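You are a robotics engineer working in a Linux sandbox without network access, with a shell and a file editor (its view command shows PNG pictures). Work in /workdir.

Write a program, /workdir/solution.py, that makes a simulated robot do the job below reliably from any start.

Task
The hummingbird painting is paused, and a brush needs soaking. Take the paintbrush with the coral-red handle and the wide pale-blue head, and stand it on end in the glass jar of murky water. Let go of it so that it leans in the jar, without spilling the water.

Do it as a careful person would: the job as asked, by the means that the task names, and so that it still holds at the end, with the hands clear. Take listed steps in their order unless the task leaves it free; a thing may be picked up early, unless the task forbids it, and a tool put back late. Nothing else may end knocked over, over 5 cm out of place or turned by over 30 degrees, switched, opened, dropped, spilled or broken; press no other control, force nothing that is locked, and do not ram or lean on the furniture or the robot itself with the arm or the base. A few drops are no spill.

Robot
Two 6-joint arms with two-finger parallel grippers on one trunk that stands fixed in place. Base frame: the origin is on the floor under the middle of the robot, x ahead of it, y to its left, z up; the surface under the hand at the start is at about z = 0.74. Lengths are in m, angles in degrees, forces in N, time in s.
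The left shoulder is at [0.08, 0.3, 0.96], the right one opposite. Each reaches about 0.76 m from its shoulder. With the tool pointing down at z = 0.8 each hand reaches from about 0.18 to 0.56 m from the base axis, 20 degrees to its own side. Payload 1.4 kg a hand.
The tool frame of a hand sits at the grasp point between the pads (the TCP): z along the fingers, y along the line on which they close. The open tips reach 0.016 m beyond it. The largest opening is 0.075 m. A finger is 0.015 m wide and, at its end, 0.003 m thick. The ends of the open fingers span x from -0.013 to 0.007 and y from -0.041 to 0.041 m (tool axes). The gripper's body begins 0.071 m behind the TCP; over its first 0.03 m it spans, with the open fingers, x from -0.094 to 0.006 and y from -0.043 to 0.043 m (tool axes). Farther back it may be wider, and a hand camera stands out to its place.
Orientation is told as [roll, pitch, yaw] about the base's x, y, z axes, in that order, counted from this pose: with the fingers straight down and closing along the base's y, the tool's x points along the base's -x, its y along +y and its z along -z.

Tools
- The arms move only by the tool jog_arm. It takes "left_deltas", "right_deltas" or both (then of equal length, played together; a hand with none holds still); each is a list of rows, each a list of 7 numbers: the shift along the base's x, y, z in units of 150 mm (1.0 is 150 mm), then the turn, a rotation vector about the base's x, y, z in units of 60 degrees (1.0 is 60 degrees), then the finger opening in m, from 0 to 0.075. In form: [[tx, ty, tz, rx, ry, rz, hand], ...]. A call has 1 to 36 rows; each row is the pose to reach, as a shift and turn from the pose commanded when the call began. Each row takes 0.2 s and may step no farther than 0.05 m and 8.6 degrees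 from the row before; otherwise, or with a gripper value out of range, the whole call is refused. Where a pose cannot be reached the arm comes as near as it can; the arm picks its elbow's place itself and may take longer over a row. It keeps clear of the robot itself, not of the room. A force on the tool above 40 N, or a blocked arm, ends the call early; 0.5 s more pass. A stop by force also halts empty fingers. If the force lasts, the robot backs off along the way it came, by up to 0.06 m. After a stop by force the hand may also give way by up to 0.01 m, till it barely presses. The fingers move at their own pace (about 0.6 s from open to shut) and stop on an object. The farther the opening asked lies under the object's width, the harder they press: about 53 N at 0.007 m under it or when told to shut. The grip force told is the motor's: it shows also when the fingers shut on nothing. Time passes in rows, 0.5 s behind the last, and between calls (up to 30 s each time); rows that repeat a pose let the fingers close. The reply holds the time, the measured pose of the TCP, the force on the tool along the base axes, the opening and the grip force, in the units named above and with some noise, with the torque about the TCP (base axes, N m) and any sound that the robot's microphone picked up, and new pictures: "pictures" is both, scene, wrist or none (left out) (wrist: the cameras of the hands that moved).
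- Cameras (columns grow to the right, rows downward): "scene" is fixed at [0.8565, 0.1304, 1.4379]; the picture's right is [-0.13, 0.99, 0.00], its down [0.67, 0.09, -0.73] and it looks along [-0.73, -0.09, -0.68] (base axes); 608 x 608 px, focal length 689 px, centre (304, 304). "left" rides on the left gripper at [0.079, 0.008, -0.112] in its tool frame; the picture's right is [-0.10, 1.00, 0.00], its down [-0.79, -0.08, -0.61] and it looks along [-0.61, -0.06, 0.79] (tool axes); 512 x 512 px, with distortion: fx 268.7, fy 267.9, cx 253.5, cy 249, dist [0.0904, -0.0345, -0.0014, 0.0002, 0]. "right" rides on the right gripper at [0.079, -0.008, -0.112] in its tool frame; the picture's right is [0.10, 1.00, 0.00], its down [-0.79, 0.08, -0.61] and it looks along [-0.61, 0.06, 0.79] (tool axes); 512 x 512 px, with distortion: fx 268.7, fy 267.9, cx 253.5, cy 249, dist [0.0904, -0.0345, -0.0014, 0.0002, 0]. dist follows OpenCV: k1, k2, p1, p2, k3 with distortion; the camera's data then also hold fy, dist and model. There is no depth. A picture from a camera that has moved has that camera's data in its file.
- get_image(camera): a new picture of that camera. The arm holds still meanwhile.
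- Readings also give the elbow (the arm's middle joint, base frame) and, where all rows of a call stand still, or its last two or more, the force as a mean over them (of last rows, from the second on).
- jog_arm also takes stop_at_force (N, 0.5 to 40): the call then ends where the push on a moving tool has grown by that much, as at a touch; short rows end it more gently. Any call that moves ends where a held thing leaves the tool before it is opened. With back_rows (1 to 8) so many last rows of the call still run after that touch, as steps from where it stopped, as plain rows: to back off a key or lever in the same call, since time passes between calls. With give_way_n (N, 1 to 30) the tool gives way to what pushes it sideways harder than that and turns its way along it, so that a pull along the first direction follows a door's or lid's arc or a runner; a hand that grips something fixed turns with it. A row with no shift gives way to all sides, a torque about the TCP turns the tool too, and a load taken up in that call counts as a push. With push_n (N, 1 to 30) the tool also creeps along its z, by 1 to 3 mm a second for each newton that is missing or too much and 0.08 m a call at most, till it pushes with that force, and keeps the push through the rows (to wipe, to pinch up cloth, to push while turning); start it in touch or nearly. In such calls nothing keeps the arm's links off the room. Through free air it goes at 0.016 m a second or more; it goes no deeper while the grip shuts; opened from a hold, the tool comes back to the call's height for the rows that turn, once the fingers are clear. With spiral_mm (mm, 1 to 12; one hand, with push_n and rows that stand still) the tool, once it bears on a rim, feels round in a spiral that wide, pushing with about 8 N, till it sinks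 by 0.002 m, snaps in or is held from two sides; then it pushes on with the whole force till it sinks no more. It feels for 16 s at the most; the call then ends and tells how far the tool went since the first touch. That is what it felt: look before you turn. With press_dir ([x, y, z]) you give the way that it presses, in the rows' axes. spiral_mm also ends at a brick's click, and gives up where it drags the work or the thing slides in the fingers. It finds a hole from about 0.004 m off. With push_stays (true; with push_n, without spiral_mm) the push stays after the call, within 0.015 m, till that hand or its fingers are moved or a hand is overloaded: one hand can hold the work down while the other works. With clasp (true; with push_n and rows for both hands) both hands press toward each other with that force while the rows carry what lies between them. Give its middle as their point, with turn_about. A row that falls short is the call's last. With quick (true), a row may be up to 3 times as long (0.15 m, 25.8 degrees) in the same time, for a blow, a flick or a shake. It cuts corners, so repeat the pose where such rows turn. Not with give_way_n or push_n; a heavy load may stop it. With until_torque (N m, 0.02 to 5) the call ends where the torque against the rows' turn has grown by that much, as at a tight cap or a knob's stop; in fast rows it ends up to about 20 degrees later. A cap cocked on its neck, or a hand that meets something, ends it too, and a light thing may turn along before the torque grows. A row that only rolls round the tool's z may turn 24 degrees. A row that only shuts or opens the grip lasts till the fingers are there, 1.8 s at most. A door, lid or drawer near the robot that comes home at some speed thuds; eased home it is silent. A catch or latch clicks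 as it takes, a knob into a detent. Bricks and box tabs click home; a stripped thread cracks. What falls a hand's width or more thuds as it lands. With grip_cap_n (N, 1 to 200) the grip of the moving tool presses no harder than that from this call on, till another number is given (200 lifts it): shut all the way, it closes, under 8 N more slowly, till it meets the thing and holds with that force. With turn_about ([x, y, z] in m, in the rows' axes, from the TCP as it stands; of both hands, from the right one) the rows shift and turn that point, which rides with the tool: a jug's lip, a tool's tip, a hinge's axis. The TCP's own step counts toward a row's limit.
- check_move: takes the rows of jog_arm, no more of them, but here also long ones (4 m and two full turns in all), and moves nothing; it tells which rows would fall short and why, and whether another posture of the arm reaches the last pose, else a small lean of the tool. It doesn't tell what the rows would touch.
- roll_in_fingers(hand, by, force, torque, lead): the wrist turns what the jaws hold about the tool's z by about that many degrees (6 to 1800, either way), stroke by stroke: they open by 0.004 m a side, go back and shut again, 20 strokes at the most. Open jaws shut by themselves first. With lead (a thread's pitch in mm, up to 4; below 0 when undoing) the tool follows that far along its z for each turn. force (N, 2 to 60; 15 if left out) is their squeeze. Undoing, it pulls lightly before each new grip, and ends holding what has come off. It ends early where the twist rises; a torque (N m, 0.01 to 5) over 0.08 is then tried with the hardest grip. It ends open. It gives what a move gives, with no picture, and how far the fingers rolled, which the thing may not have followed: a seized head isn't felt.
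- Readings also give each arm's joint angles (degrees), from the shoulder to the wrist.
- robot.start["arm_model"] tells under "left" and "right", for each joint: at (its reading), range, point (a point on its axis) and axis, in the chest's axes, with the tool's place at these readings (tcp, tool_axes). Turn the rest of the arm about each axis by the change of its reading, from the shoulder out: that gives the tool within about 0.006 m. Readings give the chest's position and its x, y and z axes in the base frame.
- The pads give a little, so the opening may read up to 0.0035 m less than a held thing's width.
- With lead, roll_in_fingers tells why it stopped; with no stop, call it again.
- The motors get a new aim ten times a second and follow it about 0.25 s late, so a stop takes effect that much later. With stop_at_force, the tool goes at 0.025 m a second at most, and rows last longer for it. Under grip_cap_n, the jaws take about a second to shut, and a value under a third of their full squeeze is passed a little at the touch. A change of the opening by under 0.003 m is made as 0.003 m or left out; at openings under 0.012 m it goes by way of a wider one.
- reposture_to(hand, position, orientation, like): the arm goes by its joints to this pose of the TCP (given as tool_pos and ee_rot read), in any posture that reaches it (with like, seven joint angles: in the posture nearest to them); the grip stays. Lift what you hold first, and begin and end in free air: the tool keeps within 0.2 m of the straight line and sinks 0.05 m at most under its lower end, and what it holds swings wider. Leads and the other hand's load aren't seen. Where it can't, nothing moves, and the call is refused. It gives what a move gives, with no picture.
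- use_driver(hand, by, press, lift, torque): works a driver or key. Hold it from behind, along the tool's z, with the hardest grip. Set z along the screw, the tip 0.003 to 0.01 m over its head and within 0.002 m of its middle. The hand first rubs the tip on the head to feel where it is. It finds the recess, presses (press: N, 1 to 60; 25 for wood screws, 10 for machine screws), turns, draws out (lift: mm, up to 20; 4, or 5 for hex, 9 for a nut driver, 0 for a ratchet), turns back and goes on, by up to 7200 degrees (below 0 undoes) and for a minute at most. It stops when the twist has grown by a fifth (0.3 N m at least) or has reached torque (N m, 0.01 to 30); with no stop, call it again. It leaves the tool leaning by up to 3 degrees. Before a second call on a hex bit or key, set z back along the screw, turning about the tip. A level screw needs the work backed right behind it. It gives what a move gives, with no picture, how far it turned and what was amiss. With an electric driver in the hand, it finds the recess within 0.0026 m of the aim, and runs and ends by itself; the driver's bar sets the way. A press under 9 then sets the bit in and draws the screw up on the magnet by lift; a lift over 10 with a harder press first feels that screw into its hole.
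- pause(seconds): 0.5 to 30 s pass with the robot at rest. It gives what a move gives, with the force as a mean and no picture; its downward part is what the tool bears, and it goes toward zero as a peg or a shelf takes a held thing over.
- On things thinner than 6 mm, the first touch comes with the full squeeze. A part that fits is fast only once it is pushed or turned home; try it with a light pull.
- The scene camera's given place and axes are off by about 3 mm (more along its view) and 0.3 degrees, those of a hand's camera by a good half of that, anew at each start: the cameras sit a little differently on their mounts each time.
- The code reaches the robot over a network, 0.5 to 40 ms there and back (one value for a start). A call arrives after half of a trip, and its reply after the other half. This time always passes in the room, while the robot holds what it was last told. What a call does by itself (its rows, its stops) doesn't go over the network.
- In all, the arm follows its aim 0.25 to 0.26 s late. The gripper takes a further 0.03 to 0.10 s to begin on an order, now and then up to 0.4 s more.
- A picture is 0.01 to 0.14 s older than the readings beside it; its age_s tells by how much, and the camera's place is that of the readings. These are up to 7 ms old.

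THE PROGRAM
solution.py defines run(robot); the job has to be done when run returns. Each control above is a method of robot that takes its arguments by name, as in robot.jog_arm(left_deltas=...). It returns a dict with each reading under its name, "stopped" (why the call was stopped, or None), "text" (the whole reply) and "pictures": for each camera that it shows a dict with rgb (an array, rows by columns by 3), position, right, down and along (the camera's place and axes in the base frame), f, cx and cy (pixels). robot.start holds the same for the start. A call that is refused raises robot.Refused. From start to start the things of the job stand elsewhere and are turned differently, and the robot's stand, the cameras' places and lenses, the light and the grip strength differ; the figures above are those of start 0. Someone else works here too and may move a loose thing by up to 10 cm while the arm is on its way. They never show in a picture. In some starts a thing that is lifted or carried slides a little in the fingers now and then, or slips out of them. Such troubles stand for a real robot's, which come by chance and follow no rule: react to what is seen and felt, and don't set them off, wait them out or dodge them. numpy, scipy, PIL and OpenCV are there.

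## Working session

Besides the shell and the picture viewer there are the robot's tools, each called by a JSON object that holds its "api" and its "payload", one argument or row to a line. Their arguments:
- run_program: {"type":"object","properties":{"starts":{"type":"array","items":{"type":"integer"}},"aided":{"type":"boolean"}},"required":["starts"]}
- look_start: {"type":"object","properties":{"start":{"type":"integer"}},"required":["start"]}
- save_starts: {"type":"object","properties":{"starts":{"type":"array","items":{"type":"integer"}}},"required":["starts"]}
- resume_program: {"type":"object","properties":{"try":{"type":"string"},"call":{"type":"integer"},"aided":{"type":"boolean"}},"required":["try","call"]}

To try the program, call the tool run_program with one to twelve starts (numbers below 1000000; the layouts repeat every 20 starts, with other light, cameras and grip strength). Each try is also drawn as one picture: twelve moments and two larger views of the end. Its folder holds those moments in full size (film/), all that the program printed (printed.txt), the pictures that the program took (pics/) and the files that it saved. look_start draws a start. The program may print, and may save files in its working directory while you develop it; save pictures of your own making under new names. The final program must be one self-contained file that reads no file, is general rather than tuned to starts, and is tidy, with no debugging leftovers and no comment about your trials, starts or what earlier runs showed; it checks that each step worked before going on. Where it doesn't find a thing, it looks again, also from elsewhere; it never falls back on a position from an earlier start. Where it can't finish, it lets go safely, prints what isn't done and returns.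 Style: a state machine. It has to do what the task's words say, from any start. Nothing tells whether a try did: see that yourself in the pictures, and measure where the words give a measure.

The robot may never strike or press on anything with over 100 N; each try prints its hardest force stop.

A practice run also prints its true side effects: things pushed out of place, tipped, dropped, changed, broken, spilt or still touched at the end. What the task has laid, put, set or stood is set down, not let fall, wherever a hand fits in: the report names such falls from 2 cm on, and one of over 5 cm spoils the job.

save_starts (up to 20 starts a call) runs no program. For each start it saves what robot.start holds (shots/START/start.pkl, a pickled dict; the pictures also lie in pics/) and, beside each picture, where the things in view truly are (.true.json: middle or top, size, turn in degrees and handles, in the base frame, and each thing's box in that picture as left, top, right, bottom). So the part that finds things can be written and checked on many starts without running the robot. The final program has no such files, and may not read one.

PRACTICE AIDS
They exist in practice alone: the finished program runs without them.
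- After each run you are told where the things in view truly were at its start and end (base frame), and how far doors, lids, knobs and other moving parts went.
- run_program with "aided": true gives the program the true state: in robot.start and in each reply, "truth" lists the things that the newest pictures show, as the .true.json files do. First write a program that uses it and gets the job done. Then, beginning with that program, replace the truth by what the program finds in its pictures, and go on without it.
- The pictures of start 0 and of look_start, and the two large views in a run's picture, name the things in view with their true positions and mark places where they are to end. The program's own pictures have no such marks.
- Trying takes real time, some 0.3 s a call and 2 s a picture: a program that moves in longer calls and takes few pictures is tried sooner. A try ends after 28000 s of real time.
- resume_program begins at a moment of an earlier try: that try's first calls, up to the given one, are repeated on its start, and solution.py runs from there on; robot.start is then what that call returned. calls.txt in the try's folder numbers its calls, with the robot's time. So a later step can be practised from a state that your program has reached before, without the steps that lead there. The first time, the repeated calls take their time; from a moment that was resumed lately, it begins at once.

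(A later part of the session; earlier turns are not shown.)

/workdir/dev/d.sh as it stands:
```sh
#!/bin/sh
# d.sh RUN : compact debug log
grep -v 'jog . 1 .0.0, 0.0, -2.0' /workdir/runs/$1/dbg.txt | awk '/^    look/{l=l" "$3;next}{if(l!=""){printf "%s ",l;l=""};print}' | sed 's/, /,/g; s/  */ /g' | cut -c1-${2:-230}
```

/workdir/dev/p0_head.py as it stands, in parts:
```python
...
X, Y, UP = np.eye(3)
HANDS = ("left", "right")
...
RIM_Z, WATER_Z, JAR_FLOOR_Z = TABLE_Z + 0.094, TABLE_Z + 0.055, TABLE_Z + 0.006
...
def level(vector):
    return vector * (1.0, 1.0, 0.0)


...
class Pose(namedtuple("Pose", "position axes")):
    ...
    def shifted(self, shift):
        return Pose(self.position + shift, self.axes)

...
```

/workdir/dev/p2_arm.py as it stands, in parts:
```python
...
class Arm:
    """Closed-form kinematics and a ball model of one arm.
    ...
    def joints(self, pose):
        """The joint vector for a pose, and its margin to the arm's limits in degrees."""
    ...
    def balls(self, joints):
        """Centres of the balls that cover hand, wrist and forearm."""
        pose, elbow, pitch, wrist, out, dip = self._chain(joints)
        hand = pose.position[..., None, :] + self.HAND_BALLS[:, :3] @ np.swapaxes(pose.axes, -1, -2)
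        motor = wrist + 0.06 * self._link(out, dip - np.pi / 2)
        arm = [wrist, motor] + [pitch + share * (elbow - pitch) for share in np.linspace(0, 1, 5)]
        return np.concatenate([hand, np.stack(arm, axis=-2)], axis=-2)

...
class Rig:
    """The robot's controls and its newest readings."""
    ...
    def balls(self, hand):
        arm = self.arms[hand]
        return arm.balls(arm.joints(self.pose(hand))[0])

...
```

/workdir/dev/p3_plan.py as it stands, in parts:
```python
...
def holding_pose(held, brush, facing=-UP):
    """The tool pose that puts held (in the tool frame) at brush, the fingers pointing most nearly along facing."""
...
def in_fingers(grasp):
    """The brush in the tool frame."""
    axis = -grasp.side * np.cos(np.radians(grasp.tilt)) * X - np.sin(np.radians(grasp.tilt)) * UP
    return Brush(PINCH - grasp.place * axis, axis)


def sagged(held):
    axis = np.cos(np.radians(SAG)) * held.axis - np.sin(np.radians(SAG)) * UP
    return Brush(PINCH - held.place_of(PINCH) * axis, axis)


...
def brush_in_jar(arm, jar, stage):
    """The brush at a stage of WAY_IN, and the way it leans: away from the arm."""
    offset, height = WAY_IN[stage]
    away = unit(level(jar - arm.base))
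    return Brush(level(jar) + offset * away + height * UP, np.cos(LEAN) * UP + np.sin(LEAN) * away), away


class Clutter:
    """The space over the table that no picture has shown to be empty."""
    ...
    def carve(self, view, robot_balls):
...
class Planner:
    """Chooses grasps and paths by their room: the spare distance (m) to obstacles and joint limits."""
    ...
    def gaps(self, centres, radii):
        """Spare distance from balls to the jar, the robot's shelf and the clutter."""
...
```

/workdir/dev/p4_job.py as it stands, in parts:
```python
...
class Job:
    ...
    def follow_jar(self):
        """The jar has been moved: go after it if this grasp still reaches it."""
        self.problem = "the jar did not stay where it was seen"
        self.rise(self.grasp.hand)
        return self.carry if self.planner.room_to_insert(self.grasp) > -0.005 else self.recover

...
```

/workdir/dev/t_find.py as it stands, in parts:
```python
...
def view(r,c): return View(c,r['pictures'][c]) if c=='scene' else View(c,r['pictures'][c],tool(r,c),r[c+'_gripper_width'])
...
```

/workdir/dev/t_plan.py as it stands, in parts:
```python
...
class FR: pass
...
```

{"api": "run_program", "payload": {
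  "starts": [1,2,3,5,7,8,9,10,11,12],
  "aided": true
}}

```text
start 1: the program ran to its end; ended at 299 s after 214 calls; force stops 0; side effects: none; picture: runs/008_start1/film.png
truly, at the start (base frame, m): wide paintbrush middle [0.507, -0.043, 0.744], turned 68.0 degrees; water jar middle [0.516, 0.122, 0.787], turned 37.0 degrees; bottle cap middle [0.555, -0.395, 0.857], turned -80.0 degrees; bottle cap middle [0.558, -0.33, 0.857], turned -100.0 degrees; bottle of yellow paint middle [0.555, -0.395, 0.801], turned -80.0 degrees; pot lid middle [0.575, 0.23, 0.787], turned -90.0 degrees; bottle cap middle [0.565, -0.263, 0.857], turned -95.0 degrees; bottle cap middle [0.612, -0.385, 0.857], turned -70.0 degrees; bottle of orange paint middle [0.558, -0.33, 0.801], turned -100.0 degrees; pot of red paint middle [0.575, 0.23, 0.765], turned -90.0 degrees; pot lid middle [0.572, 0.325, 0.787], turned -90.0 degrees; bottle of green paint middle [0.565, -0.263, 0.801], turned -95.0 degrees; bottle of blue paint middle [0.612, -0.385, 0.801], turned -70.0 degrees; pot of white paint middle [0.572, 0.325, 0.765], turned -90.0 degrees; turntable plate middle [0.62, -0.58, 0.787], turned to -0.0 degrees (shut 0.0, open 360.0); pot lid middle [0.665, 0.22, 0.787], turned -90.0 degrees
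truly, at the end (base frame, m): wide paintbrush middle [0.532, 0.115, 0.821], turned 153.0 degrees; water jar middle [0.516, 0.122, 0.787], turned 37.0 degrees; bottle cap middle [0.565, -0.263, 0.857], turned -95.0 degrees; bottle cap middle [0.558, -0.33, 0.857], turned -100.0 degrees; bottle cap middle [0.555, -0.395, 0.857], turned -80.0 degrees; bottle of green paint middle [0.565, -0.263, 0.801], turned -95.0 degrees; bottle of orange paint middle [0.558, -0.33, 0.801], turned -100.0 degrees; pot lid middle [0.575, 0.23, 0.787], turned -90.0 degrees; pot lid middle [0.572, 0.325, 0.787], turned -90.0 degrees; bottle of yellow paint middle [0.555, -0.395, 0.801], turned -80.0 degrees; bottle cap middle [0.612, -0.385, 0.857], turned -70.0 degrees; pot of red paint middle [0.575, 0.23, 0.765], turned -90.0 degrees; pot of white paint middle [0.572, 0.325, 0.765], turned -90.0 degrees; bottle of blue paint middle [0.612, -0.385, 0.801], turned -70.0 degrees; pot lid middle [0.665, 0.22, 0.787], turned -90.0 degrees; pot of purple paint middle [0.665, 0.22, 0.765], turned -90.0 degrees
truly, parts that move: turntable plate turns from 0 (shut) to 360 (open) degrees: -0 at the start, -0 to -0 on the way, -0 at the end
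Done: the brush leans head down in the jar.
survey approach straddle pick_up lay_down back_off survey approach back_off survey approach straddle pick_up lay_down back_off survey approach straddle pick_up carry take_watch insert release survey finish t 298.8

start 2: the program ran to its end; ended at 227 s after 155 calls; force stops 0; side effects: none; picture: runs/008_start2/film.png
truly, at the start (base frame, m): wide paintbrush middle [0.465, -0.245, 0.744], turned 84.0 degrees; water jar middle [0.519, 0.154, 0.787], turned 167.0 degrees; bottle cap middle [0.555, -0.345, 0.857], turned -80.0 degrees; bottle cap middle [0.558, -0.28, 0.857], turned -100.0 degrees; bottle of yellow paint middle [0.555, -0.345, 0.801], turned -80.0 degrees; bottle cap middle [0.612, -0.335, 0.857], turned -70.0 degrees; bottle of orange paint middle [0.558, -0.28, 0.801], turned -100.0 degrees; bottle cap middle [0.565, -0.213, 0.857], turned -95.0 degrees; pot lid middle [0.575, 0.28, 0.787], turned -90.0 degrees; turntable plate middle [0.62, -0.53, 0.787], turned to -0.0 degrees (shut 0.0, open 360.0); bottle of blue paint middle [0.612, -0.335, 0.801], turned -70.0 degrees
truly, at the end (base frame, m): wide paintbrush middle [0.536, 0.15, 0.82], turned 164.0 degrees; water jar middle [0.519, 0.154, 0.787], turned 167.0 degrees; bottle cap middle [0.558, -0.28, 0.857], turned -100.0 degrees; bottle cap middle [0.555, -0.345, 0.857], turned -80.0 degrees; bottle cap middle [0.565, -0.213, 0.857], turned -95.0 degrees; bottle of orange paint middle [0.558, -0.28, 0.801], turned -100.0 degrees; bottle of yellow paint middle [0.555, -0.345, 0.801], turned -80.0 degrees; bottle cap middle [0.612, -0.335, 0.857], turned -70.0 degrees; bottle of green paint middle [0.565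, -0.213, 0.801], turned -95.0 degrees; pot lid middle [0.575, 0.28, 0.787], turned -90.0 degrees; pot lid middle [0.572, 0.375, 0.787], turned -90.0 degrees; pot of red paint middle [0.575, 0.28, 0.765], turned -90.0 degrees; bottle of blue paint middle [0.612, -0.335, 0.801], turned -70.0 degrees; pot of white paint middle [0.572, 0.375, 0.765], turned -90.0 degrees; pot lid middle [0.665, 0.27, 0.787], turned -90.0 degrees; pot of purple paint middle [0.665, 0.27, 0.765], turned -90.0 degrees
truly, parts that move: turntable plate turns from 0 (shut) to 360 (open) degrees: -0 at the start, -0 to -0 on the way, -0 at the end
Done: the brush leans head down in the jar.
survey approach straddle pick_up lay_down back_off survey approach straddle pick_up carry take_watch insert follow_jar carry take_watch insert release survey finish t 226.8

start 3: the program ran to its end; ended at 155 s after 102 calls; force stops 0; side effects: none; picture: runs/008_start3/film.png
truly, at the start (base frame, m): wide paintbrush middle [0.293, 0.0, 0.744], turned 28.0 degrees; water jar middle [0.501, 0.138, 0.787], turned 102.0 degrees; bottle cap middle [0.515, -0.213, 0.857], turned -95.0 degrees; pot lid middle [0.525, 0.28, 0.787], turned -90.0 degrees; bottle cap middle [0.508, -0.28, 0.857], turned -100.0 degrees; pot of red paint middle [0.525, 0.28, 0.765], turned -90.0 degrees; bottle of green paint middle [0.515, -0.213, 0.801], turned -95.0 degrees; pot lid middle [0.522, 0.375, 0.787], turned -90.0 degrees; bottle of orange paint middle [0.508, -0.28, 0.801], turned -100.0 degrees; bottle cap middle [0.505, -0.345, 0.857], turned -80.0 degrees; pot of white paint middle [0.522, 0.375, 0.765], turned -90.0 degrees; pot lid middle [0.615, 0.27, 0.787], turned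 -90.0 degrees; bottle cap middle [0.562, -0.335, 0.857], turned -70.0 degrees; pot of purple paint middle [0.615, 0.27, 0.765], turned -90.0 degrees; bottle of yellow paint middle [0.505, -0.345, 0.801], turned -80.0 degrees
truly, at the end (base frame, m): wide paintbrush middle [0.517, 0.131, 0.82], turned 156.0 degrees; water jar middle [0.501, 0.138, 0.787], turned 102.0 degrees; bottle cap middle [0.508, -0.28, 0.857], turned -100.0 degrees; bottle cap middle [0.505, -0.345, 0.857], turned -80.0 degrees; bottle cap middle [0.515, -0.213, 0.857], turned -95.0 degrees; bottle cap middle [0.562, -0.335, 0.857], turned -70.0 degrees; bottle of orange paint middle [0.508, -0.28, 0.801], turned -100.0 degrees; pot lid middle [0.525, 0.28, 0.787], turned -90.0 degrees; bottle of yellow paint middle [0.505, -0.345, 0.801], turned -80.0 degrees; bottle of green paint middle [0.515, -0.213, 0.801], turned -95.0 degrees; pot lid middle [0.522, 0.375, 0.787], turned -90.0 degrees; pot of red paint middle [0.525, 0.28, 0.765], turned -90.0 degrees; bottle of blue paint middle [0.562, -0.335, 0.801], turned -70.0 degrees; pot of white paint middle [0.522, 0.375, 0.765], turned -90.0 degrees; pot lid middle [0.615, 0.27, 0.787], turned -90.0 degrees; pot of purple paint middle [0.615, 0.27, 0.765], turned -90.0 degrees
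truly, parts that move: turntable plate turns from 0 (shut) to 360 (open) degrees: -0 at the start, -0 to -0 on the way, -0 at the end
Done: the brush leans head down in the jar.
survey approach straddle back_off survey approach straddle pick_up carry take_watch insert release survey finish t 155.2

start 5: the program ran to its end; ended at 196 s after 148 calls; force stops 0; side effects: none; picture: runs/008_start5/film.png
truly, at the start (base frame, m): wide paintbrush middle [0.34, -0.085, 0.744], turned 83.0 degrees; water jar middle [0.5, 0.192, 0.787], turned 176.0 degrees; bottle cap middle [0.515, -0.163, 0.857], turned -95.0 degrees; bottle cap middle [0.508, -0.23, 0.857], turned -100.0 degrees; bottle of green paint middle [0.515, -0.163, 0.801], turned -95.0 degrees; bottle of orange paint middle [0.508, -0.23, 0.801], turned -100.0 degrees; pot lid middle [0.525, 0.33, 0.787], turned -90.0 degrees; pot of red paint middle [0.525, 0.33, 0.765], turned -90.0 degrees; bottle of yellow paint middle [0.505, -0.295, 0.801], turned -80.0 degrees; bottle cap middle [0.562, -0.285, 0.857], turned -70.0 degrees; pot lid middle [0.522, 0.425, 0.787], turned -90.0 degrees; pot lid middle [0.615, 0.32, 0.787], turned -90.0 degrees; bottle of blue paint middle [0.562, -0.285, 0.801], turned -70.0 degrees; bare clay hummingbird middle [0.623, 0.08, 0.764], turned -160.0 degrees; pot of white paint middle [0.522, 0.425, 0.765], turned -90.0 degrees; pot of purple paint middle [0.615, 0.32, 0.765], turned -90.0 degrees
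truly, at the end (base frame, m): wide paintbrush middle [0.516, 0.187, 0.821], turned 155.0 degrees; water jar middle [0.5, 0.192, 0.787], turned 176.0 degrees; bottle cap middle [0.505, -0.295, 0.857], turned -80.0 degrees; bottle cap middle [0.508, -0.23, 0.857], turned -100.0 degrees; bottle cap middle [0.515, -0.163, 0.857], turned -95.0 degrees; bottle cap middle [0.562, -0.285, 0.857], turned -70.0 degrees; bottle of yellow paint middle [0.505, -0.295, 0.801], turned -80.0 degrees; bottle of orange paint middle [0.508, -0.23, 0.801], turned -100.0 degrees; pot lid middle [0.525, 0.33, 0.787], turned -90.0 degrees; bottle of green paint middle [0.515, -0.163, 0.801], turned -95.0 degrees; bottle of blue paint middle [0.562, -0.285, 0.801], turned -70.0 degrees; pot of red paint middle [0.525, 0.33, 0.765], turned -90.0 degrees; pot lid middle [0.522, 0.425, 0.787], turned -90.0 degrees; pot of white paint middle [0.522, 0.425, 0.765], turned -90.0 degrees; pot lid middle [0.615, 0.32, 0.787], turned -90.0 degrees; pot of purple paint middle [0.615, 0.32, 0.765], turned -90.0 degrees
truly, parts that move: turntable plate turns from 0 (shut) to 360 (open) degrees: -0 at the start, -0 to -0 on the way, -0 at the end
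Done: the brush leans head down in the jar.
survey approach straddle pick_up lay_down back_off survey approach straddle pick_up carry take_watch insert release survey finish t 195.5

start 7: the program ran to its end; ended at 731 s after 395 calls; force stops 0; side effects: none; picture: runs/008_start7/film.png
truly, at the start (base frame, m): wide paintbrush middle [0.421, -0.143, 0.744], turned -113.0 degrees; water jar middle [0.536, 0.021, 0.787], turned 132.0 degrees; bottle cap middle [0.565, -0.213, 0.857], turned -95.0 degrees; bottle cap middle [0.558, -0.28, 0.857], turned -100.0 degrees; bottle of green paint middle [0.565, -0.213, 0.801], turned -95.0 degrees; bottle cap middle [0.555, -0.345, 0.857], turned -80.0 degrees; bottle of orange paint middle [0.558, -0.28, 0.801], turned -100.0 degrees; bottle of yellow paint middle [0.555, -0.345, 0.801], turned -80.0 degrees; bottle cap middle [0.612, -0.335, 0.857], turned -70.0 degrees; bottle of blue paint middle [0.612, -0.335, 0.801], turned -70.0 degrees; pot lid middle [0.575, 0.28, 0.787], turned -90.0 degrees
truly, at the end (base frame, m): wide paintbrush middle [0.552, 0.015, 0.821], turned 155.0 degrees; water jar middle [0.536, 0.021, 0.787], turned 132.0 degrees; bottle cap middle [0.558, -0.28, 0.857], turned -100.0 degrees; bottle cap middle [0.555, -0.345, 0.857], turned -80.0 degrees; bottle cap middle [0.565, -0.213, 0.857], turned -95.0 degrees; bottle of orange paint middle [0.558, -0.28, 0.801], turned -100.0 degrees; bottle of yellow paint middle [0.555, -0.345, 0.801], turned -80.0 degrees; bottle cap middle [0.612, -0.335, 0.857], turned -70.0 degrees; pot lid middle [0.575, 0.28, 0.787], turned -90.0 degrees; bottle of green paint middle [0.565, -0.213, 0.801], turned -95.0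 degrees; pot lid middle [0.572, 0.375, 0.787], turned -90.0 degrees; pot of red paint middle [0.575, 0.28, 0.765], turned -90.0 degrees; bottle of blue paint middle [0.612, -0.335, 0.801], turned -70.0 degrees; pot of white paint middle [0.572, 0.375, 0.765], turned -90.0 degrees; pot lid middle [0.665, 0.27, 0.787], turned -90.0 degrees; pot of purple paint middle [0.665, 0.27, 0.765], turned -90.0 degrees
truly, parts that move: turntable plate turns from 0 (shut) to 360 (open) degrees: -0 at the start, -0 to -0 on the way, -0 at the end
Done: the brush leans head down in the jar.
survey approach back_off survey approach straddle pick_up lay_down back_off survey approach !the left hand fell short of its goal recover back_off survey !the left hand fell short of its goal recover back_off survey approach straddle back_off survey approach !a pose was out of the left arm's reach recover back_off survey approach straddle back_off survey approach straddle back_off survey approach straddle pick_up carry take_watch insert release survey finish t 731.0

start 8: the program ran to its end; ended at 265 s after 171 calls; force stops 0; side effects: none; picture: runs/008_start8/film.png
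truly, at the start (base frame, m): wide paintbrush middle [0.362, 0.029, 0.744], turned -19.0 degrees; water jar middle [0.598, 0.162, 0.787], turned 6.0 degrees; pot lid middle [0.575, 0.28, 0.787], turned -90.0 degrees; bottle cap middle [0.565, -0.213, 0.857], turned -95.0 degrees; pot lid middle [0.572, 0.375, 0.787], turned -90.0 degrees; pot of red paint middle [0.575, 0.28, 0.765], turned -90.0 degrees; pot of white paint middle [0.572, 0.375, 0.765], turned -90.0 degrees; bottle of green paint middle [0.565, -0.213, 0.801], turned -95.0 degrees; bottle of orange paint middle [0.558, -0.28, 0.801], turned -100.0 degrees; pot lid middle [0.665, 0.27, 0.787], turned -90.0 degrees; pot of purple paint middle [0.665, 0.27, 0.765], turned -90.0 degrees
truly, at the end (base frame, m): wide paintbrush middle [0.614, 0.155, 0.821], turned 165.0 degrees; water jar middle [0.598, 0.162, 0.787], turned 6.0 degrees; bottle cap middle [0.558, -0.28, 0.857], turned -100.0 degrees; bottle cap middle [0.555, -0.345, 0.857], turned -80.0 degrees; bottle cap middle [0.565, -0.213, 0.857], turned -95.0 degrees; bottle of orange paint middle [0.558, -0.28, 0.801], turned -100.0 degrees; bottle of yellow paint middle [0.555, -0.345, 0.801], turned -80.0 degrees; bottle cap middle [0.612, -0.335, 0.857], turned -70.0 degrees; bottle of green paint middle [0.565, -0.213, 0.801], turned -95.0 degrees; pot lid middle [0.575, 0.28, 0.787], turned -90.0 degrees; pot lid middle [0.572, 0.375, 0.787], turned -90.0 degrees; pot of red paint middle [0.575, 0.28, 0.765], turned -90.0 degrees; bottle of blue paint middle [0.612, -0.335, 0.801], turned -70.0 degrees; pot of white paint middle [0.572, 0.375, 0.765], turned -90.0 degrees; pot lid middle [0.665, 0.27, 0.787], turned -90.0 degrees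; pot of purple paint middle [0.665, 0.27, 0.765], turned -90.0 degrees
truly, parts that move: turntable plate turns from 0 (shut) to 360 (open) degrees: -0 at the start, -0 to -0 on the way, -0 at the end
Done: the brush leans head down in the jar.
survey approach straddle pick_up lay_down back_off survey approach straddle pick_up carry take_watch insert release survey finish t 264.6

start 9: the program ran to its end; ended at 205 s after 152 calls; force stops 0; side effects: none; picture: runs/008_start9/film.png
truly, at the start (base frame, m): wide paintbrush middle [0.43, -0.15, 0.744], turned 70.0 degrees; water jar middle [0.527, 0.153, 0.787], turned 10.0 degrees; bottle cap middle [0.505, -0.345, 0.857], turned -80.0 degrees; bottle cap middle [0.508, -0.28, 0.857], turned -100.0 degrees; bottle of yellow paint middle [0.505, -0.345, 0.801], turned -80.0 degrees; pot lid middle [0.525, 0.28, 0.787], turned -90.0 degrees; bottle cap middle [0.562, -0.335, 0.857], turned -70.0 degrees; bottle of orange paint middle [0.508, -0.28, 0.801], turned -100.0 degrees; pot of red paint middle [0.525, 0.28, 0.765], turned -90.0 degrees; bottle cap middle [0.515, -0.213, 0.857], turned -95.0 degrees; turntable plate middle [0.57, -0.53, 0.787], turned to -0.0 degrees (shut 0.0, open 360.0); bottle of blue paint middle [0.562, -0.335, 0.801], turned -70.0 degrees; pot lid middle [0.522, 0.375, 0.787], turned -90.0 degrees; used-up paint tub middle [0.5, -0.655, 0.755], turned 20.0 degrees; bottle of green paint middle [0.515, -0.213, 0.801], turned -95.0 degrees; pot lid middle [0.615, 0.27, 0.787], turned -90.0 degrees
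truly, at the end (base frame, m): wide paintbrush middle [0.544, 0.148, 0.821], turned 159.0 degrees; water jar middle [0.527, 0.153, 0.787], turned 10.0 degrees; bottle cap middle [0.508, -0.28, 0.857], turned -100.0 degrees; bottle cap middle [0.505, -0.345, 0.857], turned -80.0 degrees; bottle cap middle [0.515, -0.213, 0.857], turned -95.0 degrees; bottle of orange paint middle [0.508, -0.28, 0.801], turned -100.0 degrees; bottle cap middle [0.562, -0.335, 0.857], turned -70.0 degrees; bottle of yellow paint middle [0.505, -0.345, 0.801], turned -80.0 degrees; bottle of green paint middle [0.515, -0.213, 0.801], turned -95.0 degrees; pot lid middle [0.525, 0.28, 0.787], turned -90.0 degrees; pot lid middle [0.522, 0.375, 0.787], turned -90.0 degrees; pot of red paint middle [0.525, 0.28, 0.765], turned -90.0 degrees; bottle of blue paint middle [0.562, -0.335, 0.801], turned -70.0 degrees; pot of white paint middle [0.522, 0.375, 0.765], turned -90.0 degrees; pot lid middle [0.615, 0.27, 0.787], turned -90.0 degrees; pot of purple paint middle [0.615, 0.27, 0.765], turned -90.0 degrees
truly, parts that move: turntable plate turns from 0 (shut) to 360 (open) degrees: -0 at the start, -0 to -0 on the way, -0 at the end
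Done: the brush leans head down in the jar.
survey approach straddle pick_up lay_down back_off survey approach straddle back_off survey approach straddle pick_up carry take_watch insert take_watch insert release survey finish t 204.5

start 10: the program ran to its end; ended at 1412 s after 911 calls; force stops 0; side effects: none; picture: runs/008_start10/film.png
truly, at the start (base frame, m): wide paintbrush middle [0.383, -0.011, 0.744], turned -140.0 degrees; water jar middle [0.593, 0.128, 0.787], turned 68.0 degrees; pot lid middle [0.525, 0.23, 0.787], turned -90.0 degrees; bottle cap middle [0.515, -0.263, 0.857], turned -95.0 degrees; pot of red paint middle [0.525, 0.23, 0.765], turned -90.0 degrees; pot lid middle [0.522, 0.325, 0.787], turned -90.0 degrees; bottle cap middle [0.508, -0.33, 0.857], turned -100.0 degrees; pot of white paint middle [0.522, 0.325, 0.765], turned -90.0 degrees; bottle of green paint middle [0.515, -0.263, 0.801], turned -95.0 degrees; pot lid middle [0.615, 0.22, 0.787], turned -90.0 degrees; bottle of orange paint middle [0.508, -0.33, 0.801], turned -100.0 degrees; pot of purple paint middle [0.615, 0.22, 0.765], turned -90.0 degrees; bottle cap middle [0.505, -0.395, 0.857], turned -80.0 degrees
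truly, at the end (base frame, m): wide paintbrush middle [0.393, 0.0, 0.744], turned -133.0 degrees; water jar middle [0.593, 0.128, 0.787], turned 68.0 degrees; bottle cap middle [0.515, -0.263, 0.857], turned -95.0 degrees; bottle cap middle [0.508, -0.33, 0.857], turned -100.0 degrees; bottle cap middle [0.505, -0.395, 0.857], turned -80.0 degrees; bottle of green paint middle [0.515, -0.263, 0.801], turned -95.0 degrees; bottle of orange paint middle [0.508, -0.33, 0.801], turned -100.0 degrees; pot lid middle [0.525, 0.23, 0.787], turned -90.0 degrees; bottle cap middle [0.562, -0.385, 0.857], turned -70.0 degrees; pot lid middle [0.522, 0.325, 0.787], turned -90.0 degrees; bottle of yellow paint middle [0.505, -0.395, 0.801], turned -80.0 degrees; pot of red paint middle [0.525, 0.23, 0.765], turned -90.0 degrees; pot of white paint middle [0.522, 0.325, 0.765], turned -90.0 degrees; bottle of blue paint middle [0.562, -0.385, 0.801], turned -70.0 degrees; pot lid middle [0.615, 0.22, 0.787], turned -90.0 degrees; pot of purple paint middle [0.615, 0.22, 0.765], turned -90.0 degrees
truly, parts that move: turntable plate turns from 0 (shut) to 360 (open) degrees: -0 at the start, -0 to -0 on the way, -0 at the end
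Not done: the brush has not been stood in the jar, as None.
survey approach straddle pick_up lay_down back_off survey approach straddle pick_up lay_down back_off survey approach straddle pick_up lay_down back_off survey approach straddle pick_up lay_down back_off survey approach straddle pick_up lay_down back_off survey approach straddle pick_up lay_down back_off survey approach straddle pick_up lay_down back_off survey approach straddle pick_up lay_down back_off survey approach straddle pick_up lay_down back_off survey approach straddle pick_up lay_down back_off survey approach straddle pick_up lay_down back_off survey approach straddle pick_up lay_down back_off survey approach straddle pick_up lay_down back_off survey approach straddle pick_up lay_down back_off give_up t 1411.7

start 11: the program ran to its end; ended at 184 s after 136 calls; force stops 0; side effects: none; picture: runs/008_start11/film.png
truly, at the start (base frame, m): wide paintbrush middle [0.307, -0.05, 0.744], turned 14.0 degrees; water jar middle [0.465, -0.068, 0.787], turned 90.0 degrees; bottle cap middle [0.515, -0.263, 0.857], turned -95.0 degrees; bottle cap middle [0.508, -0.33, 0.857], turned -100.0 degrees; bottle of green paint middle [0.515, -0.263, 0.801], turned -95.0 degrees; bottle cap middle [0.505, -0.395, 0.857], turned -80.0 degrees; bottle of orange paint middle [0.508, -0.33, 0.801], turned -100.0 degrees; pot lid middle [0.525, 0.23, 0.787], turned -90.0 degrees; bottle cap middle [0.562, -0.385, 0.857], turned -70.0 degrees; bottle of yellow paint middle [0.505, -0.395, 0.801], turned -80.0 degrees; pot of red paint middle [0.525, 0.23, 0.765], turned -90.0 degrees; bottle of blue paint middle [0.562, -0.385, 0.801], turned -70.0 degrees; pot lid middle [0.522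, 0.325, 0.787], turned -90.0 degrees; pot of white paint middle [0.522, 0.325, 0.765], turned -90.0 degrees; pot lid middle [0.615, 0.22, 0.787], turned -90.0 degrees
truly, at the end (base frame, m): wide paintbrush middle [0.478, -0.057, 0.82], turned -142.0 degrees; water jar middle [0.465, -0.068, 0.787], turned 90.0 degrees; bottle cap middle [0.515, -0.263, 0.857], turned -95.0 degrees; bottle cap middle [0.508, -0.33, 0.857], turned -100.0 degrees; bottle cap middle [0.505, -0.395, 0.857], turned -80.0 degrees; bottle of green paint middle [0.515, -0.263, 0.801], turned -95.0 degrees; bottle of orange paint middle [0.508, -0.33, 0.801], turned -100.0 degrees; pot lid middle [0.525, 0.23, 0.787], turned -90.0 degrees; pot lid middle [0.522, 0.325, 0.787], turned -90.0 degrees; bottle cap middle [0.562, -0.385, 0.857], turned -70.0 degrees; bottle of yellow paint middle [0.505, -0.395, 0.801], turned -80.0 degrees; pot of red paint middle [0.525, 0.23, 0.765], turned -90.0 degrees; pot of white paint middle [0.522, 0.325, 0.765], turned -90.0 degrees; bottle of blue paint middle [0.562, -0.385, 0.801], turned -70.0 degrees; pot lid middle [0.615, 0.22, 0.787], turned -90.0 degrees; pot of purple paint middle [0.615, 0.22, 0.765], turned -90.0 degrees
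truly, parts that move: turntable plate turns from 0 (shut) to 360 (open) degrees: -0 at the start, -0 to -0 on the way, -0 at the end
Done: the brush leans head down in the jar.
survey approach straddle pick_up lay_down back_off survey approach straddle pick_up carry take_watch insert release survey finish t 183.5

start 12: the program ran to its end; ended at 161 s after 124 calls; force stops 0; side effects: none; picture: runs/008_start12/film.png
truly, at the start (base frame, m): wide paintbrush middle [0.311, -0.217, 0.744], turned -27.0 degrees; water jar middle [0.418, 0.045, 0.787], turned 43.0 degrees; bottle cap middle [0.465, -0.263, 0.857], turned -95.0 degrees; bottle cap middle [0.458, -0.33, 0.857], turned -100.0 degrees; pot lid middle [0.472, 0.325, 0.787], turned -90.0 degrees; bottle of green paint middle [0.465, -0.263, 0.801], turned -95.0 degrees; bottle of orange paint middle [0.458, -0.33, 0.801], turned -100.0 degrees; pot lid middle [0.475, 0.23, 0.787], turned -90.0 degrees; bottle of yellow paint middle [0.455, -0.395, 0.801], turned -80.0 degrees; pot of white paint middle [0.472, 0.325, 0.765], turned -90.0 degrees; pot of red paint middle [0.475, 0.23, 0.765], turned -90.0 degrees; bottle of blue paint middle [0.512, -0.385, 0.801], turned -70.0 degrees; pot lid middle [0.565, 0.22, 0.787], turned -90.0 degrees; pot of purple paint middle [0.565, 0.22, 0.765], turned -90.0 degrees; sponge middle [0.59, 0.38, 0.756]; painting rag middle [0.546, 0.545, 0.742], its own corners [[0.459, 0.435, 0.741], [0.546, 0.558, 0.744], [0.636, 0.634, 0.742], [0.454, 0.624, 0.742]], 80% lying open
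truly, at the end (base frame, m): wide paintbrush middle [0.432, 0.055, 0.82], turned -139.0 degrees; water jar middle [0.418, 0.045, 0.787], turned 43.0 degrees; bottle cap middle [0.465, -0.263, 0.857], turned -95.0 degrees; bottle cap middle [0.458, -0.33, 0.857], turned -100.0 degrees; bottle cap middle [0.455, -0.395, 0.857], turned -80.0 degrees; bottle of green paint middle [0.465, -0.263, 0.801], turned -95.0 degrees; bottle cap middle [0.512, -0.385, 0.857], turned -70.0 degrees; bottle of orange paint middle [0.458, -0.33, 0.801], turned -100.0 degrees; pot lid middle [0.475, 0.23, 0.787], turned -90.0 degrees; pot lid middle [0.472, 0.325, 0.787], turned -90.0 degrees; bottle of yellow paint middle [0.455, -0.395, 0.801], turned -80.0 degrees; pot of red paint middle [0.475, 0.23, 0.765], turned -90.0 degrees; pot of white paint middle [0.472, 0.325, 0.765], turned -90.0 degrees; bottle of blue paint middle [0.512, -0.385, 0.801], turned -70.0 degrees; pot lid middle [0.565, 0.22, 0.787], turned -90.0 degrees; pot of purple paint middle [0.565, 0.22, 0.765], turned -90.0 degrees
truly, parts that move: turntable plate turns from 0 (shut) to 360 (open) degrees: -0 at the start, -0 to -0 on the way, -0 at the end
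Done: the brush leans head down in the jar.
survey approach straddle pick_up lay_down back_off survey approach straddle pick_up carry take_watch insert release survey finish t 160.7
```

```bash
cd /workdir
sh dev/d.sh 008_start10 200 | grep -E 'plan room' | head -14; echo; sh dev/d.sh 008_start7 330 | grep -vE '^ jog . [0-9]+ .*w 0.0[0-9]* *$' | grep -v 'fit B' | head -90
```

```text
 plan room -15 ('left',0.085,0,1) [0.39,-0.0,0.74] jar [596.0,127.6,834.0] true [0.593 0.128 0.834]
 plan room -16 ('left',0.085,0,1) [0.39,-0.0,0.74] jar [596.0,127.6,834.0] true [0.593 0.128 0.834]
 plan room -16 ('left',0.085,0,1) [0.39,-0.0,0.74] jar [596.0,127.6,834.0] true [0.593 0.128 0.834]
 plan room -16 ('left',0.085,0,1) [0.39,-0.0,0.74] jar [596.0,127.6,834.0] true [0.593 0.128 0.834]
 plan room -15 ('left',0.085,0,1) [0.39,-0.0,0.74] jar [595.9,127.6,834.0] true [0.593 0.128 0.834]
 plan room -16 ('left',0.085,0,1) [0.39,-0.0,0.74] jar [596.0,127.6,834.0] true [0.593 0.128 0.834]
 plan room -16 ('left',0.085,0,1) [0.39,-0.0,0.74] jar [596.0,127.6,834.0] true [0.593 0.128 0.834]
 plan room -16 ('left',0.085,0,1) [0.39,-0.0,0.74] jar [596.0,127.6,834.0] true [0.593 0.128 0.834]
 plan room -15 ('left',0.085,0,1) [0.39,-0.0,0.74] jar [596.0,127.6,834.0] true [0.593 0.128 0.834]
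 plan room -16 ('left',0.085,0,1) [0.39,-0.0,0.74] jar [596.0,127.6,834.0] true [0.593 0.128 0.834]
 plan room -16 ('left',0.085,0,1) [0.39,-0.0,0.74] jar [596.0,127.6,834.0] true [0.593 0.128 0.834]
 plan room -16 ('left',0.085,0,1) [0.39,-0.0,0.74] jar [596.0,127.6,834.0] true [0.593 0.128 0.834]
 plan room -15 ('left',0.085,0,1) [0.39,-0.0,0.74] jar [596.0,127.6,834.0] true [0.593 0.128 0.834]
 plan room -16 ('left',0.085,0,1) [0.39,-0.0,0.74] jar [596.0,127.6,834.0] true [0.593 0.128 0.834]

== survey None None 
 #0 #1 #2 lying s:1.46/18hft [425.9,-125.8,743.5] in tool None ERR [-4.3,-4.4,-0.5]
 lying l:1.16/13hf [447.6,-153.2,744.4] in tool [-172.2,-218.1,274.9] ERR [17.5,-31.8,0.4]
 lying r:1.45/18hft [433.8,-106.0,746.4] in tool [-133.3,42.2,268.7] ERR [3.6,15.4,2.4]
 plan room -5 ('right',0.085,0,1) [0.36,-0.12,0.74] jar [533.1,18.2,834.0] true [0.536 0.021 0.834]
 #3 #4 #5 lying s:1.45/18hft [425.9,-125.6,743.5] in tool None ERR [-4.3,-4.3,-0.5]
 plan room -5 ('right',0.085,0,1) [0.36,-0.12,0.74] jar [533.1,18.2,834.0] true [0.536 0.021 0.834]
 #6 #7 #8 lying s:1.47/18hft [426.0,-125.6,743.5] in tool None ERR [-4.2,-4.2,-0.5]
 lying r:1.32/18hft [445.3,-121.9,743.8] in tool [-115.4,123.6,392.3] ERR [15.1,-0.5,-0.2]
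 plan room -5 ('right',0.085,0,1) [0.36,-0.12,0.74] jar [533.1,18.2,834.0] true [0.536 0.021 0.834]
 #9 #10 #11 lying s:1.46/18hft [426.0,-125.6,743.5] in tool None ERR [-4.2,-4.2,-0.5]
 lying l:1.19/18hft [457.9,-158.5,744.2] in tool [-114.0,-343.7,343.9] ERR [27.7,-37.2,0.2]
 lying r:1.54/18hft [442.6,-109.6,746.6] in tool [-3.8,107.0,281.8] ERR [12.4,11.8,2.6]
 plan room -5 ('right',0.085,0,1) [0.36,-0.12,0.74] jar [533.1,18.2,834.0] true [0.536 0.021 0.834]
== approach ('right',0.085,0,1) [0.36,-0.12,0.74] 
 #12 lying r:1.51/18hft [430.7,-112.1,746.1] in tool [-43.2,1.9,99.2] ERR [0.6,9.2,2.1]
 #13 lying r:1.53/18hft [430.8,-112.2,746.3] in tool [-31.3,0.7,100.6] ERR [0.7,9.2,2.3]
 #14 lying r:1.43/17ft [438.9,-134.3,746.2] in tool [-10.1,-14.3,52.6] ERR [-4.6,17.3,2.2]
== back_off ('right',0.085,0,1) [0.36,-0.12,0.74] 
== survey ('right',0.085,0,1) [0.36,-0.12,0.74] 
 #15 #16 #17 lying s:1.48/18hft [462.3,-209.5,743.5] in tool None ERR [-4.0,-4.6,-0.5]
 plan room -5 ('right',0.085,0,1) [0.36,-0.12,0.74] jar [533.0,18.3,834.0] true [0.536 0.021 0.834]
 #18 #19 #20 lying s:1.49/18hft [462.3,-209.5,743.5] in tool None ERR [-4.0,-4.6,-0.5]
 plan room -5 ('right',0.085,0,1) [0.36,-0.12,0.74] jar [533.0,18.3,834.0] true [0.536 0.021 0.834]
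 #21 #22 #23 lying s:1.49/18hft [462.4,-209.5,743.5] in tool None ERR [-4.0,-4.6,-0.5]
 lying r:1.34/18hft [484.2,-205.4,744.3] in tool [-96.7,41.9,378.4] ERR [17.9,-0.5,0.3]
 plan room -5 ('right',0.085,0,1) [0.36,-0.12,0.74] jar [533.0,18.3,834.0] true [0.536 0.021 0.834]
 #24 #25 #26 lying s:1.50/18hft [462.3,-209.6,743.5] in tool None ERR [-4.0,-4.7,-0.5]
 lying r:1.50/18hft [479.6,-194.1,747.2] in tool [0.7,12.1,279.4] ERR [13.3,10.8,3.2]
 plan room -5 ('right',0.085,0,1) [0.36,-0.12,0.74] jar [533.1,18.5,834.0] true [0.536 0.021 0.834]
== approach ('right',0.085,0,1) [0.36,-0.12,0.74] 
 #27 lying r:1.52/18hft [468.8,-198.1,745.1] in tool [-45.7,-0.7,99.1] ERR [2.5,6.8,1.1]
 #28 lying r:1.54/18hft [468.4,-198.1,745.5] in tool [-30.1,0.2,100.9] ERR [2.1,6.8,1.5]
 #29 lying r:1.56/18hft [467.9,-198.4,743.9] in tool [-26.6,3.7,55.1] ERR [1.6,6.4,-0.1]
== straddle ('right',0.085,0,1) [0.36,-0.12,0.74] 
 #30 lying r:1.55/18hft [467.0,-200.8,744.6] in tool [-29.6,-0.7,17.3] ERR [0.7,4.0,0.6]
 #31 lying r:1.44/17hf [466.1,-201.3,744.6] in tool [-27.7,0.2,-1.1] ERR [-0.2,3.6,0.6]
== pick_up ('right',0.085,0,1) [0.36,-0.12,0.74] 
== lay_down ('right',0.085,0,1) [0.36,-0.12,0.74] 
== back_off ('right',0.085,0,1) [0.36,-0.12,0.74] 
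== survey ('right',0.085,0,1) [0.36,-0.12,0.74] 
 #32 #33 #34 lying s:1.48/18hft [368.9,-113.4,743.5] in tool None ERR [-4.9,-4.8,-0.5]
 lying r:1.51/18hft [372.2,-98.1,745.9] in tool [-40.6,-0.9,110.8] ERR [-1.6,10.5,1.9]
 plan room 3 ('left',0.116,0,1) None jar [533.0,18.2,834.0] true [0.536 0.021 0.834]
 #35 #36 #37 lying s:1.46/18hft [368.9,-113.4,743.5] in tool None ERR [-4.9,-4.7,-0.5]
 plan room 3 ('left',0.116,0,1) None jar [533.0,18.2,834.0] true [0.536 0.021 0.834]
 #38 #39 #40 lying s:1.47/18hft [368.8,-113.5,743.5] in tool None ERR [-4.9,-4.9,-0.5]
 lying r:1.31/17hf [387.3,-112.9,743.8] in tool [-82.0,173.2,374.7] ERR [13.6,-4.3,-0.2]
 plan room 3 ('left',0.116,0,1) None jar [533.0,18.2,834.0] true [0.536 0.021 0.834]
 #41 #42 #43 lying s:1.45/17hft [369.0,-113.4,743.5] in tool None ERR [-4.8,-4.8,-0.5]
 plan room 3 ('left',0.116,0,1) None jar [533.0,18.3,834.0] true [0.536 0.021 0.834]
== approach ('left',0.116,0,1) None 
 #44 lying l:1.38/17ft [372.9,-128.1,747.7] in tool [10.3,-10.4,102.1] ERR [-0.9,-19.4,3.7]
!! TROUBLE the left hand fell short of its goal
== recover ('left',0.116,0,1) None 
== back_off ('left',0.116,0,1) None 
== survey ('left',0.116,0,1) None 
 #45 #46 #47 lying r:1.29/17hf [387.1,-112.7,743.5] in tool [-89.9,172.7,370.1] ERR [13.4,-4.1,-0.5]
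 plan room -5 ('right',0.085,0,1) [0.36,-0.12,0.74] jar [533.0,18.3,834.0] true [0.536 0.021 0.834]
!! TROUBLE the left hand fell short of its goal
== recover ('left',0.116,0,1) None 
== back_off ('left',0.116,0,1) None 
== survey ('left',0.116,0,1) None 
 #48 #49 #50 lying s:1.47/18hft [368.9,-113.4,743.5] in tool None ERR [-4.8,-4.8,-0.5]
 lying r:1.32/17hf [387.2,-112.4,743.8] in tool [-90.2,173.1,370.2] ERR [13.5,-3.7,-0.2]
 plan room 3 ('left',0.116,0,1) None jar [533.0,18.3,834.0] true [0.536 0.021 0.834]
 #51 #52 #53 lying s:1.49/18hft [368.9,-113.4,743.5] in tool None ERR [-4.9,-4.8,-0.5]
 plan room 3 ('left',0.116,0,1) None jar [533.0,18.3,834.0] true [0.536 0.021 0.834]
 #54 #55 #56 lying s:1.47/18hft [368.9,-113.5,743.5] in tool None ERR [-4.9,-4.9,-0.5]
 lying r:1.33/17hf [386.7,-112.9,743.2] in tool [-82.1,178.1,365.7] ERR [13.0,-4.2,-0.8]
 plan room 3 ('left',0.116,0,1) None jar [533.0,18.3,834.0] true [0.536 0.021 0.834]
 #57 #58 #59 lying s:1.46/17hft [368.9,-113.5,743.5] in tool None ERR [-4.9,-4.8,-0.5]
 plan room 3 ('left',0.116,0,1) None jar [533.0,18.3,834.0] true [0.536 0.021 0.834]
== approach ('left',0.116,0,1) None 
 #60 lying l:1.37/17ft [373.2,-128.0,747.2] in tool [12.2,-9.5,103.6] ERR [-0.6,-19.3,3.2]
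 #61 lying l:1.50/17ft [381.5,-138.5,753.9] in tool [-4.3,13.0,94.5] ERR [7.8,-29.8,9.9]
 #62 lying l:1.42/14ft [371.3,-126.4,751.4] in tool [-7.8,16.7,41.2] ERR [-2.5,-17.7,7.4]
== straddle ('left',0.116,0,1) None 
 #63 lying l:1.40/16ft [359.3,-112.0,745.0] in tool [2.6,-10.5,20.7] ERR [-14.5,-3.4,1.0]
== back_off ('left',0.116,0,1) None 
== survey ('left',0.116,0,1) None 
 #64 #65 #66 lying s:1.46/18hft [368.9,-113.4,743.5] in tool None ERR [-4.8,-4.8,-0.5]
 lying r:1.34/17hf [387.0,-112.5,742.7] in tool [-90.5,171.9,368.2] ERR [13.3,-3.9,-1.3]
 plan room 3 ('left',0.116,0,1) None jar [533.0,18.3,834.0] true [0.536 0.021 0.834]
 #67 #68 #69 lying s:1.49/18hft [368.9,-113.4,743.5] in tool None ERR [-4.9,-4.7,-0.5]
 plan room 3 ('left',0.116,0,1) None jar [533.0,18.3,834.0] true [0.536 0.021 0.834]
 #70 #71 #72 lying s:1.49/18hft [368.9,-113.4,743.5] in tool None ERR [-4.9,-4.8,-0.5]
 lying r:1.29/17hf [386.9,-113.1,743.4] in tool [-85.5,172.3,369.4] ERR [13.1,-4.4,-0.6]
 plan room 3 ('left',0.116,0,1) None jar [533.0,18.3,834.0] true [0.536 0.021 0.834]
 #73 #74 #75 lying s:1.44/18hft [368.9,-113.3,743.5] in tool None ERR [-4.9,-4.7,-0.5]
```

```bash
cd /workdir && sh dev/d.sh 008_start7 420 | awk '/#44 lying/{f=1} f' | grep -v 'plan room\|lying [sr]' | head -14; sh dev/d.sh 008_start7 200 | awk '/#60 lying/{f=1} f' | head -8;  cat > dev/t_log.py <<'E'
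from t_plan import *
import glob
def load(run): return pickle.load(open(f'/workdir/runs/{run}/log.pkl','rb'))
def rig_at(run,d):
    s=int(run.split('start')[1]); r=FR(); r.start=pickle.load(open(f'/workdir/shots/{s%20}/start.pkl','rb')); rig=Rig(r); rig.reading=d; return rig
def clutter_of(run,states=('extra',),first=True):
    C=Clutter(); L=load(run); T={}
    for i,(c,d) in enumerate(L):
        if d['state'] in states or first and i<3:
            rig=rig_at(run,d); C.carve(view(d,c),[b for h in HANDS if h!=c for b in zip(rig.balls(h),Arm.RADII)])
        for t in d.get('truth') or []: T.setdefault(t['name'],t)
    return C,rig,T,L
E
cd dev; cat > t10.py <<'E'
from t_log import *
for run in sorted(glob.glob('/workdir/runs/008*')):
    run=run.split('/')[-1]; C,rig,T,L=clutter_of(run); jar=level(np.array(T['water jar']['centre']))+RIM_Z*UP; P=Planner(rig,jar,C); out=''
    for g in P.final_grasps:
        if g.tilt: continue
        arm=rig.arms[g.hand]; out+=' | '+g.hand[0]
        for held in (in_fingers(g),sagged(in_fingers(g))):
            a,b=(holding_pose(held,*brush_in_jar(arm,jar,s)) for s in(0,-1)); a=a.shifted(.01*UP)
            ja,ma=arm.joints(a); jb,mb=arm.joints(b)
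            out+=' m%4.0f%4.0f gap%4.0f cam%4.0f'%(ma,mb,1000*P.gaps(arm.balls(ja),arm.RADII),1000*P.gaps(arm.balls(jb)[arm.CAMERA_BALL],arm.RADII[arm.CAMERA_BALL]))
    print(run[9:].rjust(2),jar[:2],out)
E
python3 t10.py
```

```text
 #44 lying l:1.38/17ft [372.9,-128.1,747.7] in tool [10.3,-10.4,102.1] ERR [-0.9,-19.4,3.7]
 jog l 1 [3.8,-14.1,-2.1] t 227.7 [395.0,-157.8,868.4] [-7.8,3.1,61.3] F [-5.8,7.3,-1.4] w 0.0321 
!! TROUBLE the left hand fell short of its goal
== recover ('left',0.116,0,1) None 
 jog l 1 [0.0,0.0,0.0] t 228.4 [396.1,-158.7,866.5] [-8.0,3.2,61.2] F [-6.1,8.0,-1.6] w 0.0321 
== back_off ('left',0.116,0,1) None 
== survey ('left',0.116,0,1) None 
 jog l 22 [4.4,155.0,136.8] t 236.1 [370.9,21.1,987.9] [-3.3,-15.6,21.2] F [4.5,-5.5,2.6] w 0.075 
 jog l 16 [-40.5,133.7,46.7] t 239.8 [332.9,155.0,1035.7] [8.3,-26.9,-10.1] F [2.2,-3.3,2.5] w 0.075 
!! TROUBLE the left hand fell short of its goal
== recover ('left',0.116,0,1) None 
 jog l 1 [0.0,0.0,0.0] t 240.8 [332.8,155.1,1035.6] [8.4,-26.9,-10.1] F [0.3,-0.3,0.0] w 0.0325 
== back_off ('left',0.116,0,1) None 
== survey ('left',0.116,0,1) None 
 #60 lying l:1.37/17ft [373.2,-128.0,747.2] in tool [12.2,-9.5,103.6] ERR [-0.6,-19.3,3.2]
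 jog l 1 [2.2,-15.1,-3.7] t 308.2 [383.5,-145.6,861.2] [-4.2,1.6,61.4] F [-7.6,9.3,-2.2] w 0.0316 
 #61 lying l:1.50/17ft [381.5,-138.5,753.9] in tool [-4.3,13.0,94.5] ERR [7.8,-29.8,9.9]
 jog l 2 [-3.9,3.6,-45.3] t 309.2 [380.2,-144.2,804.8] [-0.5,0.3,61.9] F [5.4,-5.0,-2.9] w 0.0316 
 #62 lying l:1.42/14ft [371.3,-126.4,751.4] in tool [-7.8,16.7,41.2] ERR [-2.5,-17.7,7.4]
 jog l 1 [-10.8,14.3,-21.4] t 310.0 [352.0,-111.2,778.6] [6.5,-2.4,61.1] F [9.4,-9.7,-1.7] w 0.0316 
== straddle ('left',0.116,0,1) None 
 #63 lying l:1.40/16ft [359.3,-112.0,745.0] in tool [2.6,-10.5,20.7] ERR [-14.5,-3.4,1.0]
 1 [0.516 0.122]  | l m  64  43 gap  84 cam  49 m  34  58 gap  74 cam  66 | r m  27  39 gap  87 cam  49 m -24  10 gap  89 cam  66
10 [0.593 0.128]  | l m  56  49 gap  61 cam  11 m   4  39 gap  60 cam  38 | r m  -2  22 gap 100 cam  49 m -52 -21 gap 106 cam  98
11 [ 0.465 -0.068]  | l m  61  50 gap  97 cam  49 m   9  46 gap  83 cam  66 | r m  59  40 gap  96 cam  49 m  43  63 gap  83 cam  66
12 [0.418 0.045]  | l m  52  34 gap  98 cam  49 m  54  58 gap  85 cam  66 | r m  66  44 gap 100 cam  49 m  30  57 gap  86 cam  66
 2 [0.519 0.154]  | l m  62  42 gap 109 cam  45 m  37  60 gap  94 cam  66 | r m  16  34 gap 107 cam  49 m -35  -2 gap 117 cam  70
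 3 [0.501 0.138]  | l m  59  41 gap  90 cam  49 m  42  62 gap  85 cam  66 | r m  27  39 gap  91 cam  49 m -24   9 gap 100 cam  66
 5 [0.5   0.192]  | l m  55  37 gap  94 cam  49 m  49  62 gap  85 cam  66 | r m   9  31 gap  96 cam  49 m -41  -9 gap  96 cam  80
 7 [0.536 0.021]  | l m  59  50 gap 112 cam  49 m   7  43 gap 108 cam  66 | r m  49  47 gap 112 cam  49 m  -3  33 gap 113 cam  66
 8 [0.598 0.162]  | l m  58  50 gap  87 cam  49 m   5  42 gap  74 cam  66 | r m -14   9 gap  79 cam  49 m -64 -33 gap  92 cam 120
 9 [0.527 0.153]  | l m  64  43 gap  79 cam  49 m  34  58 gap  75 cam  66 | r m  14  33 gap  93 cam  49 m -37  -5 gap 101 cam  73
```

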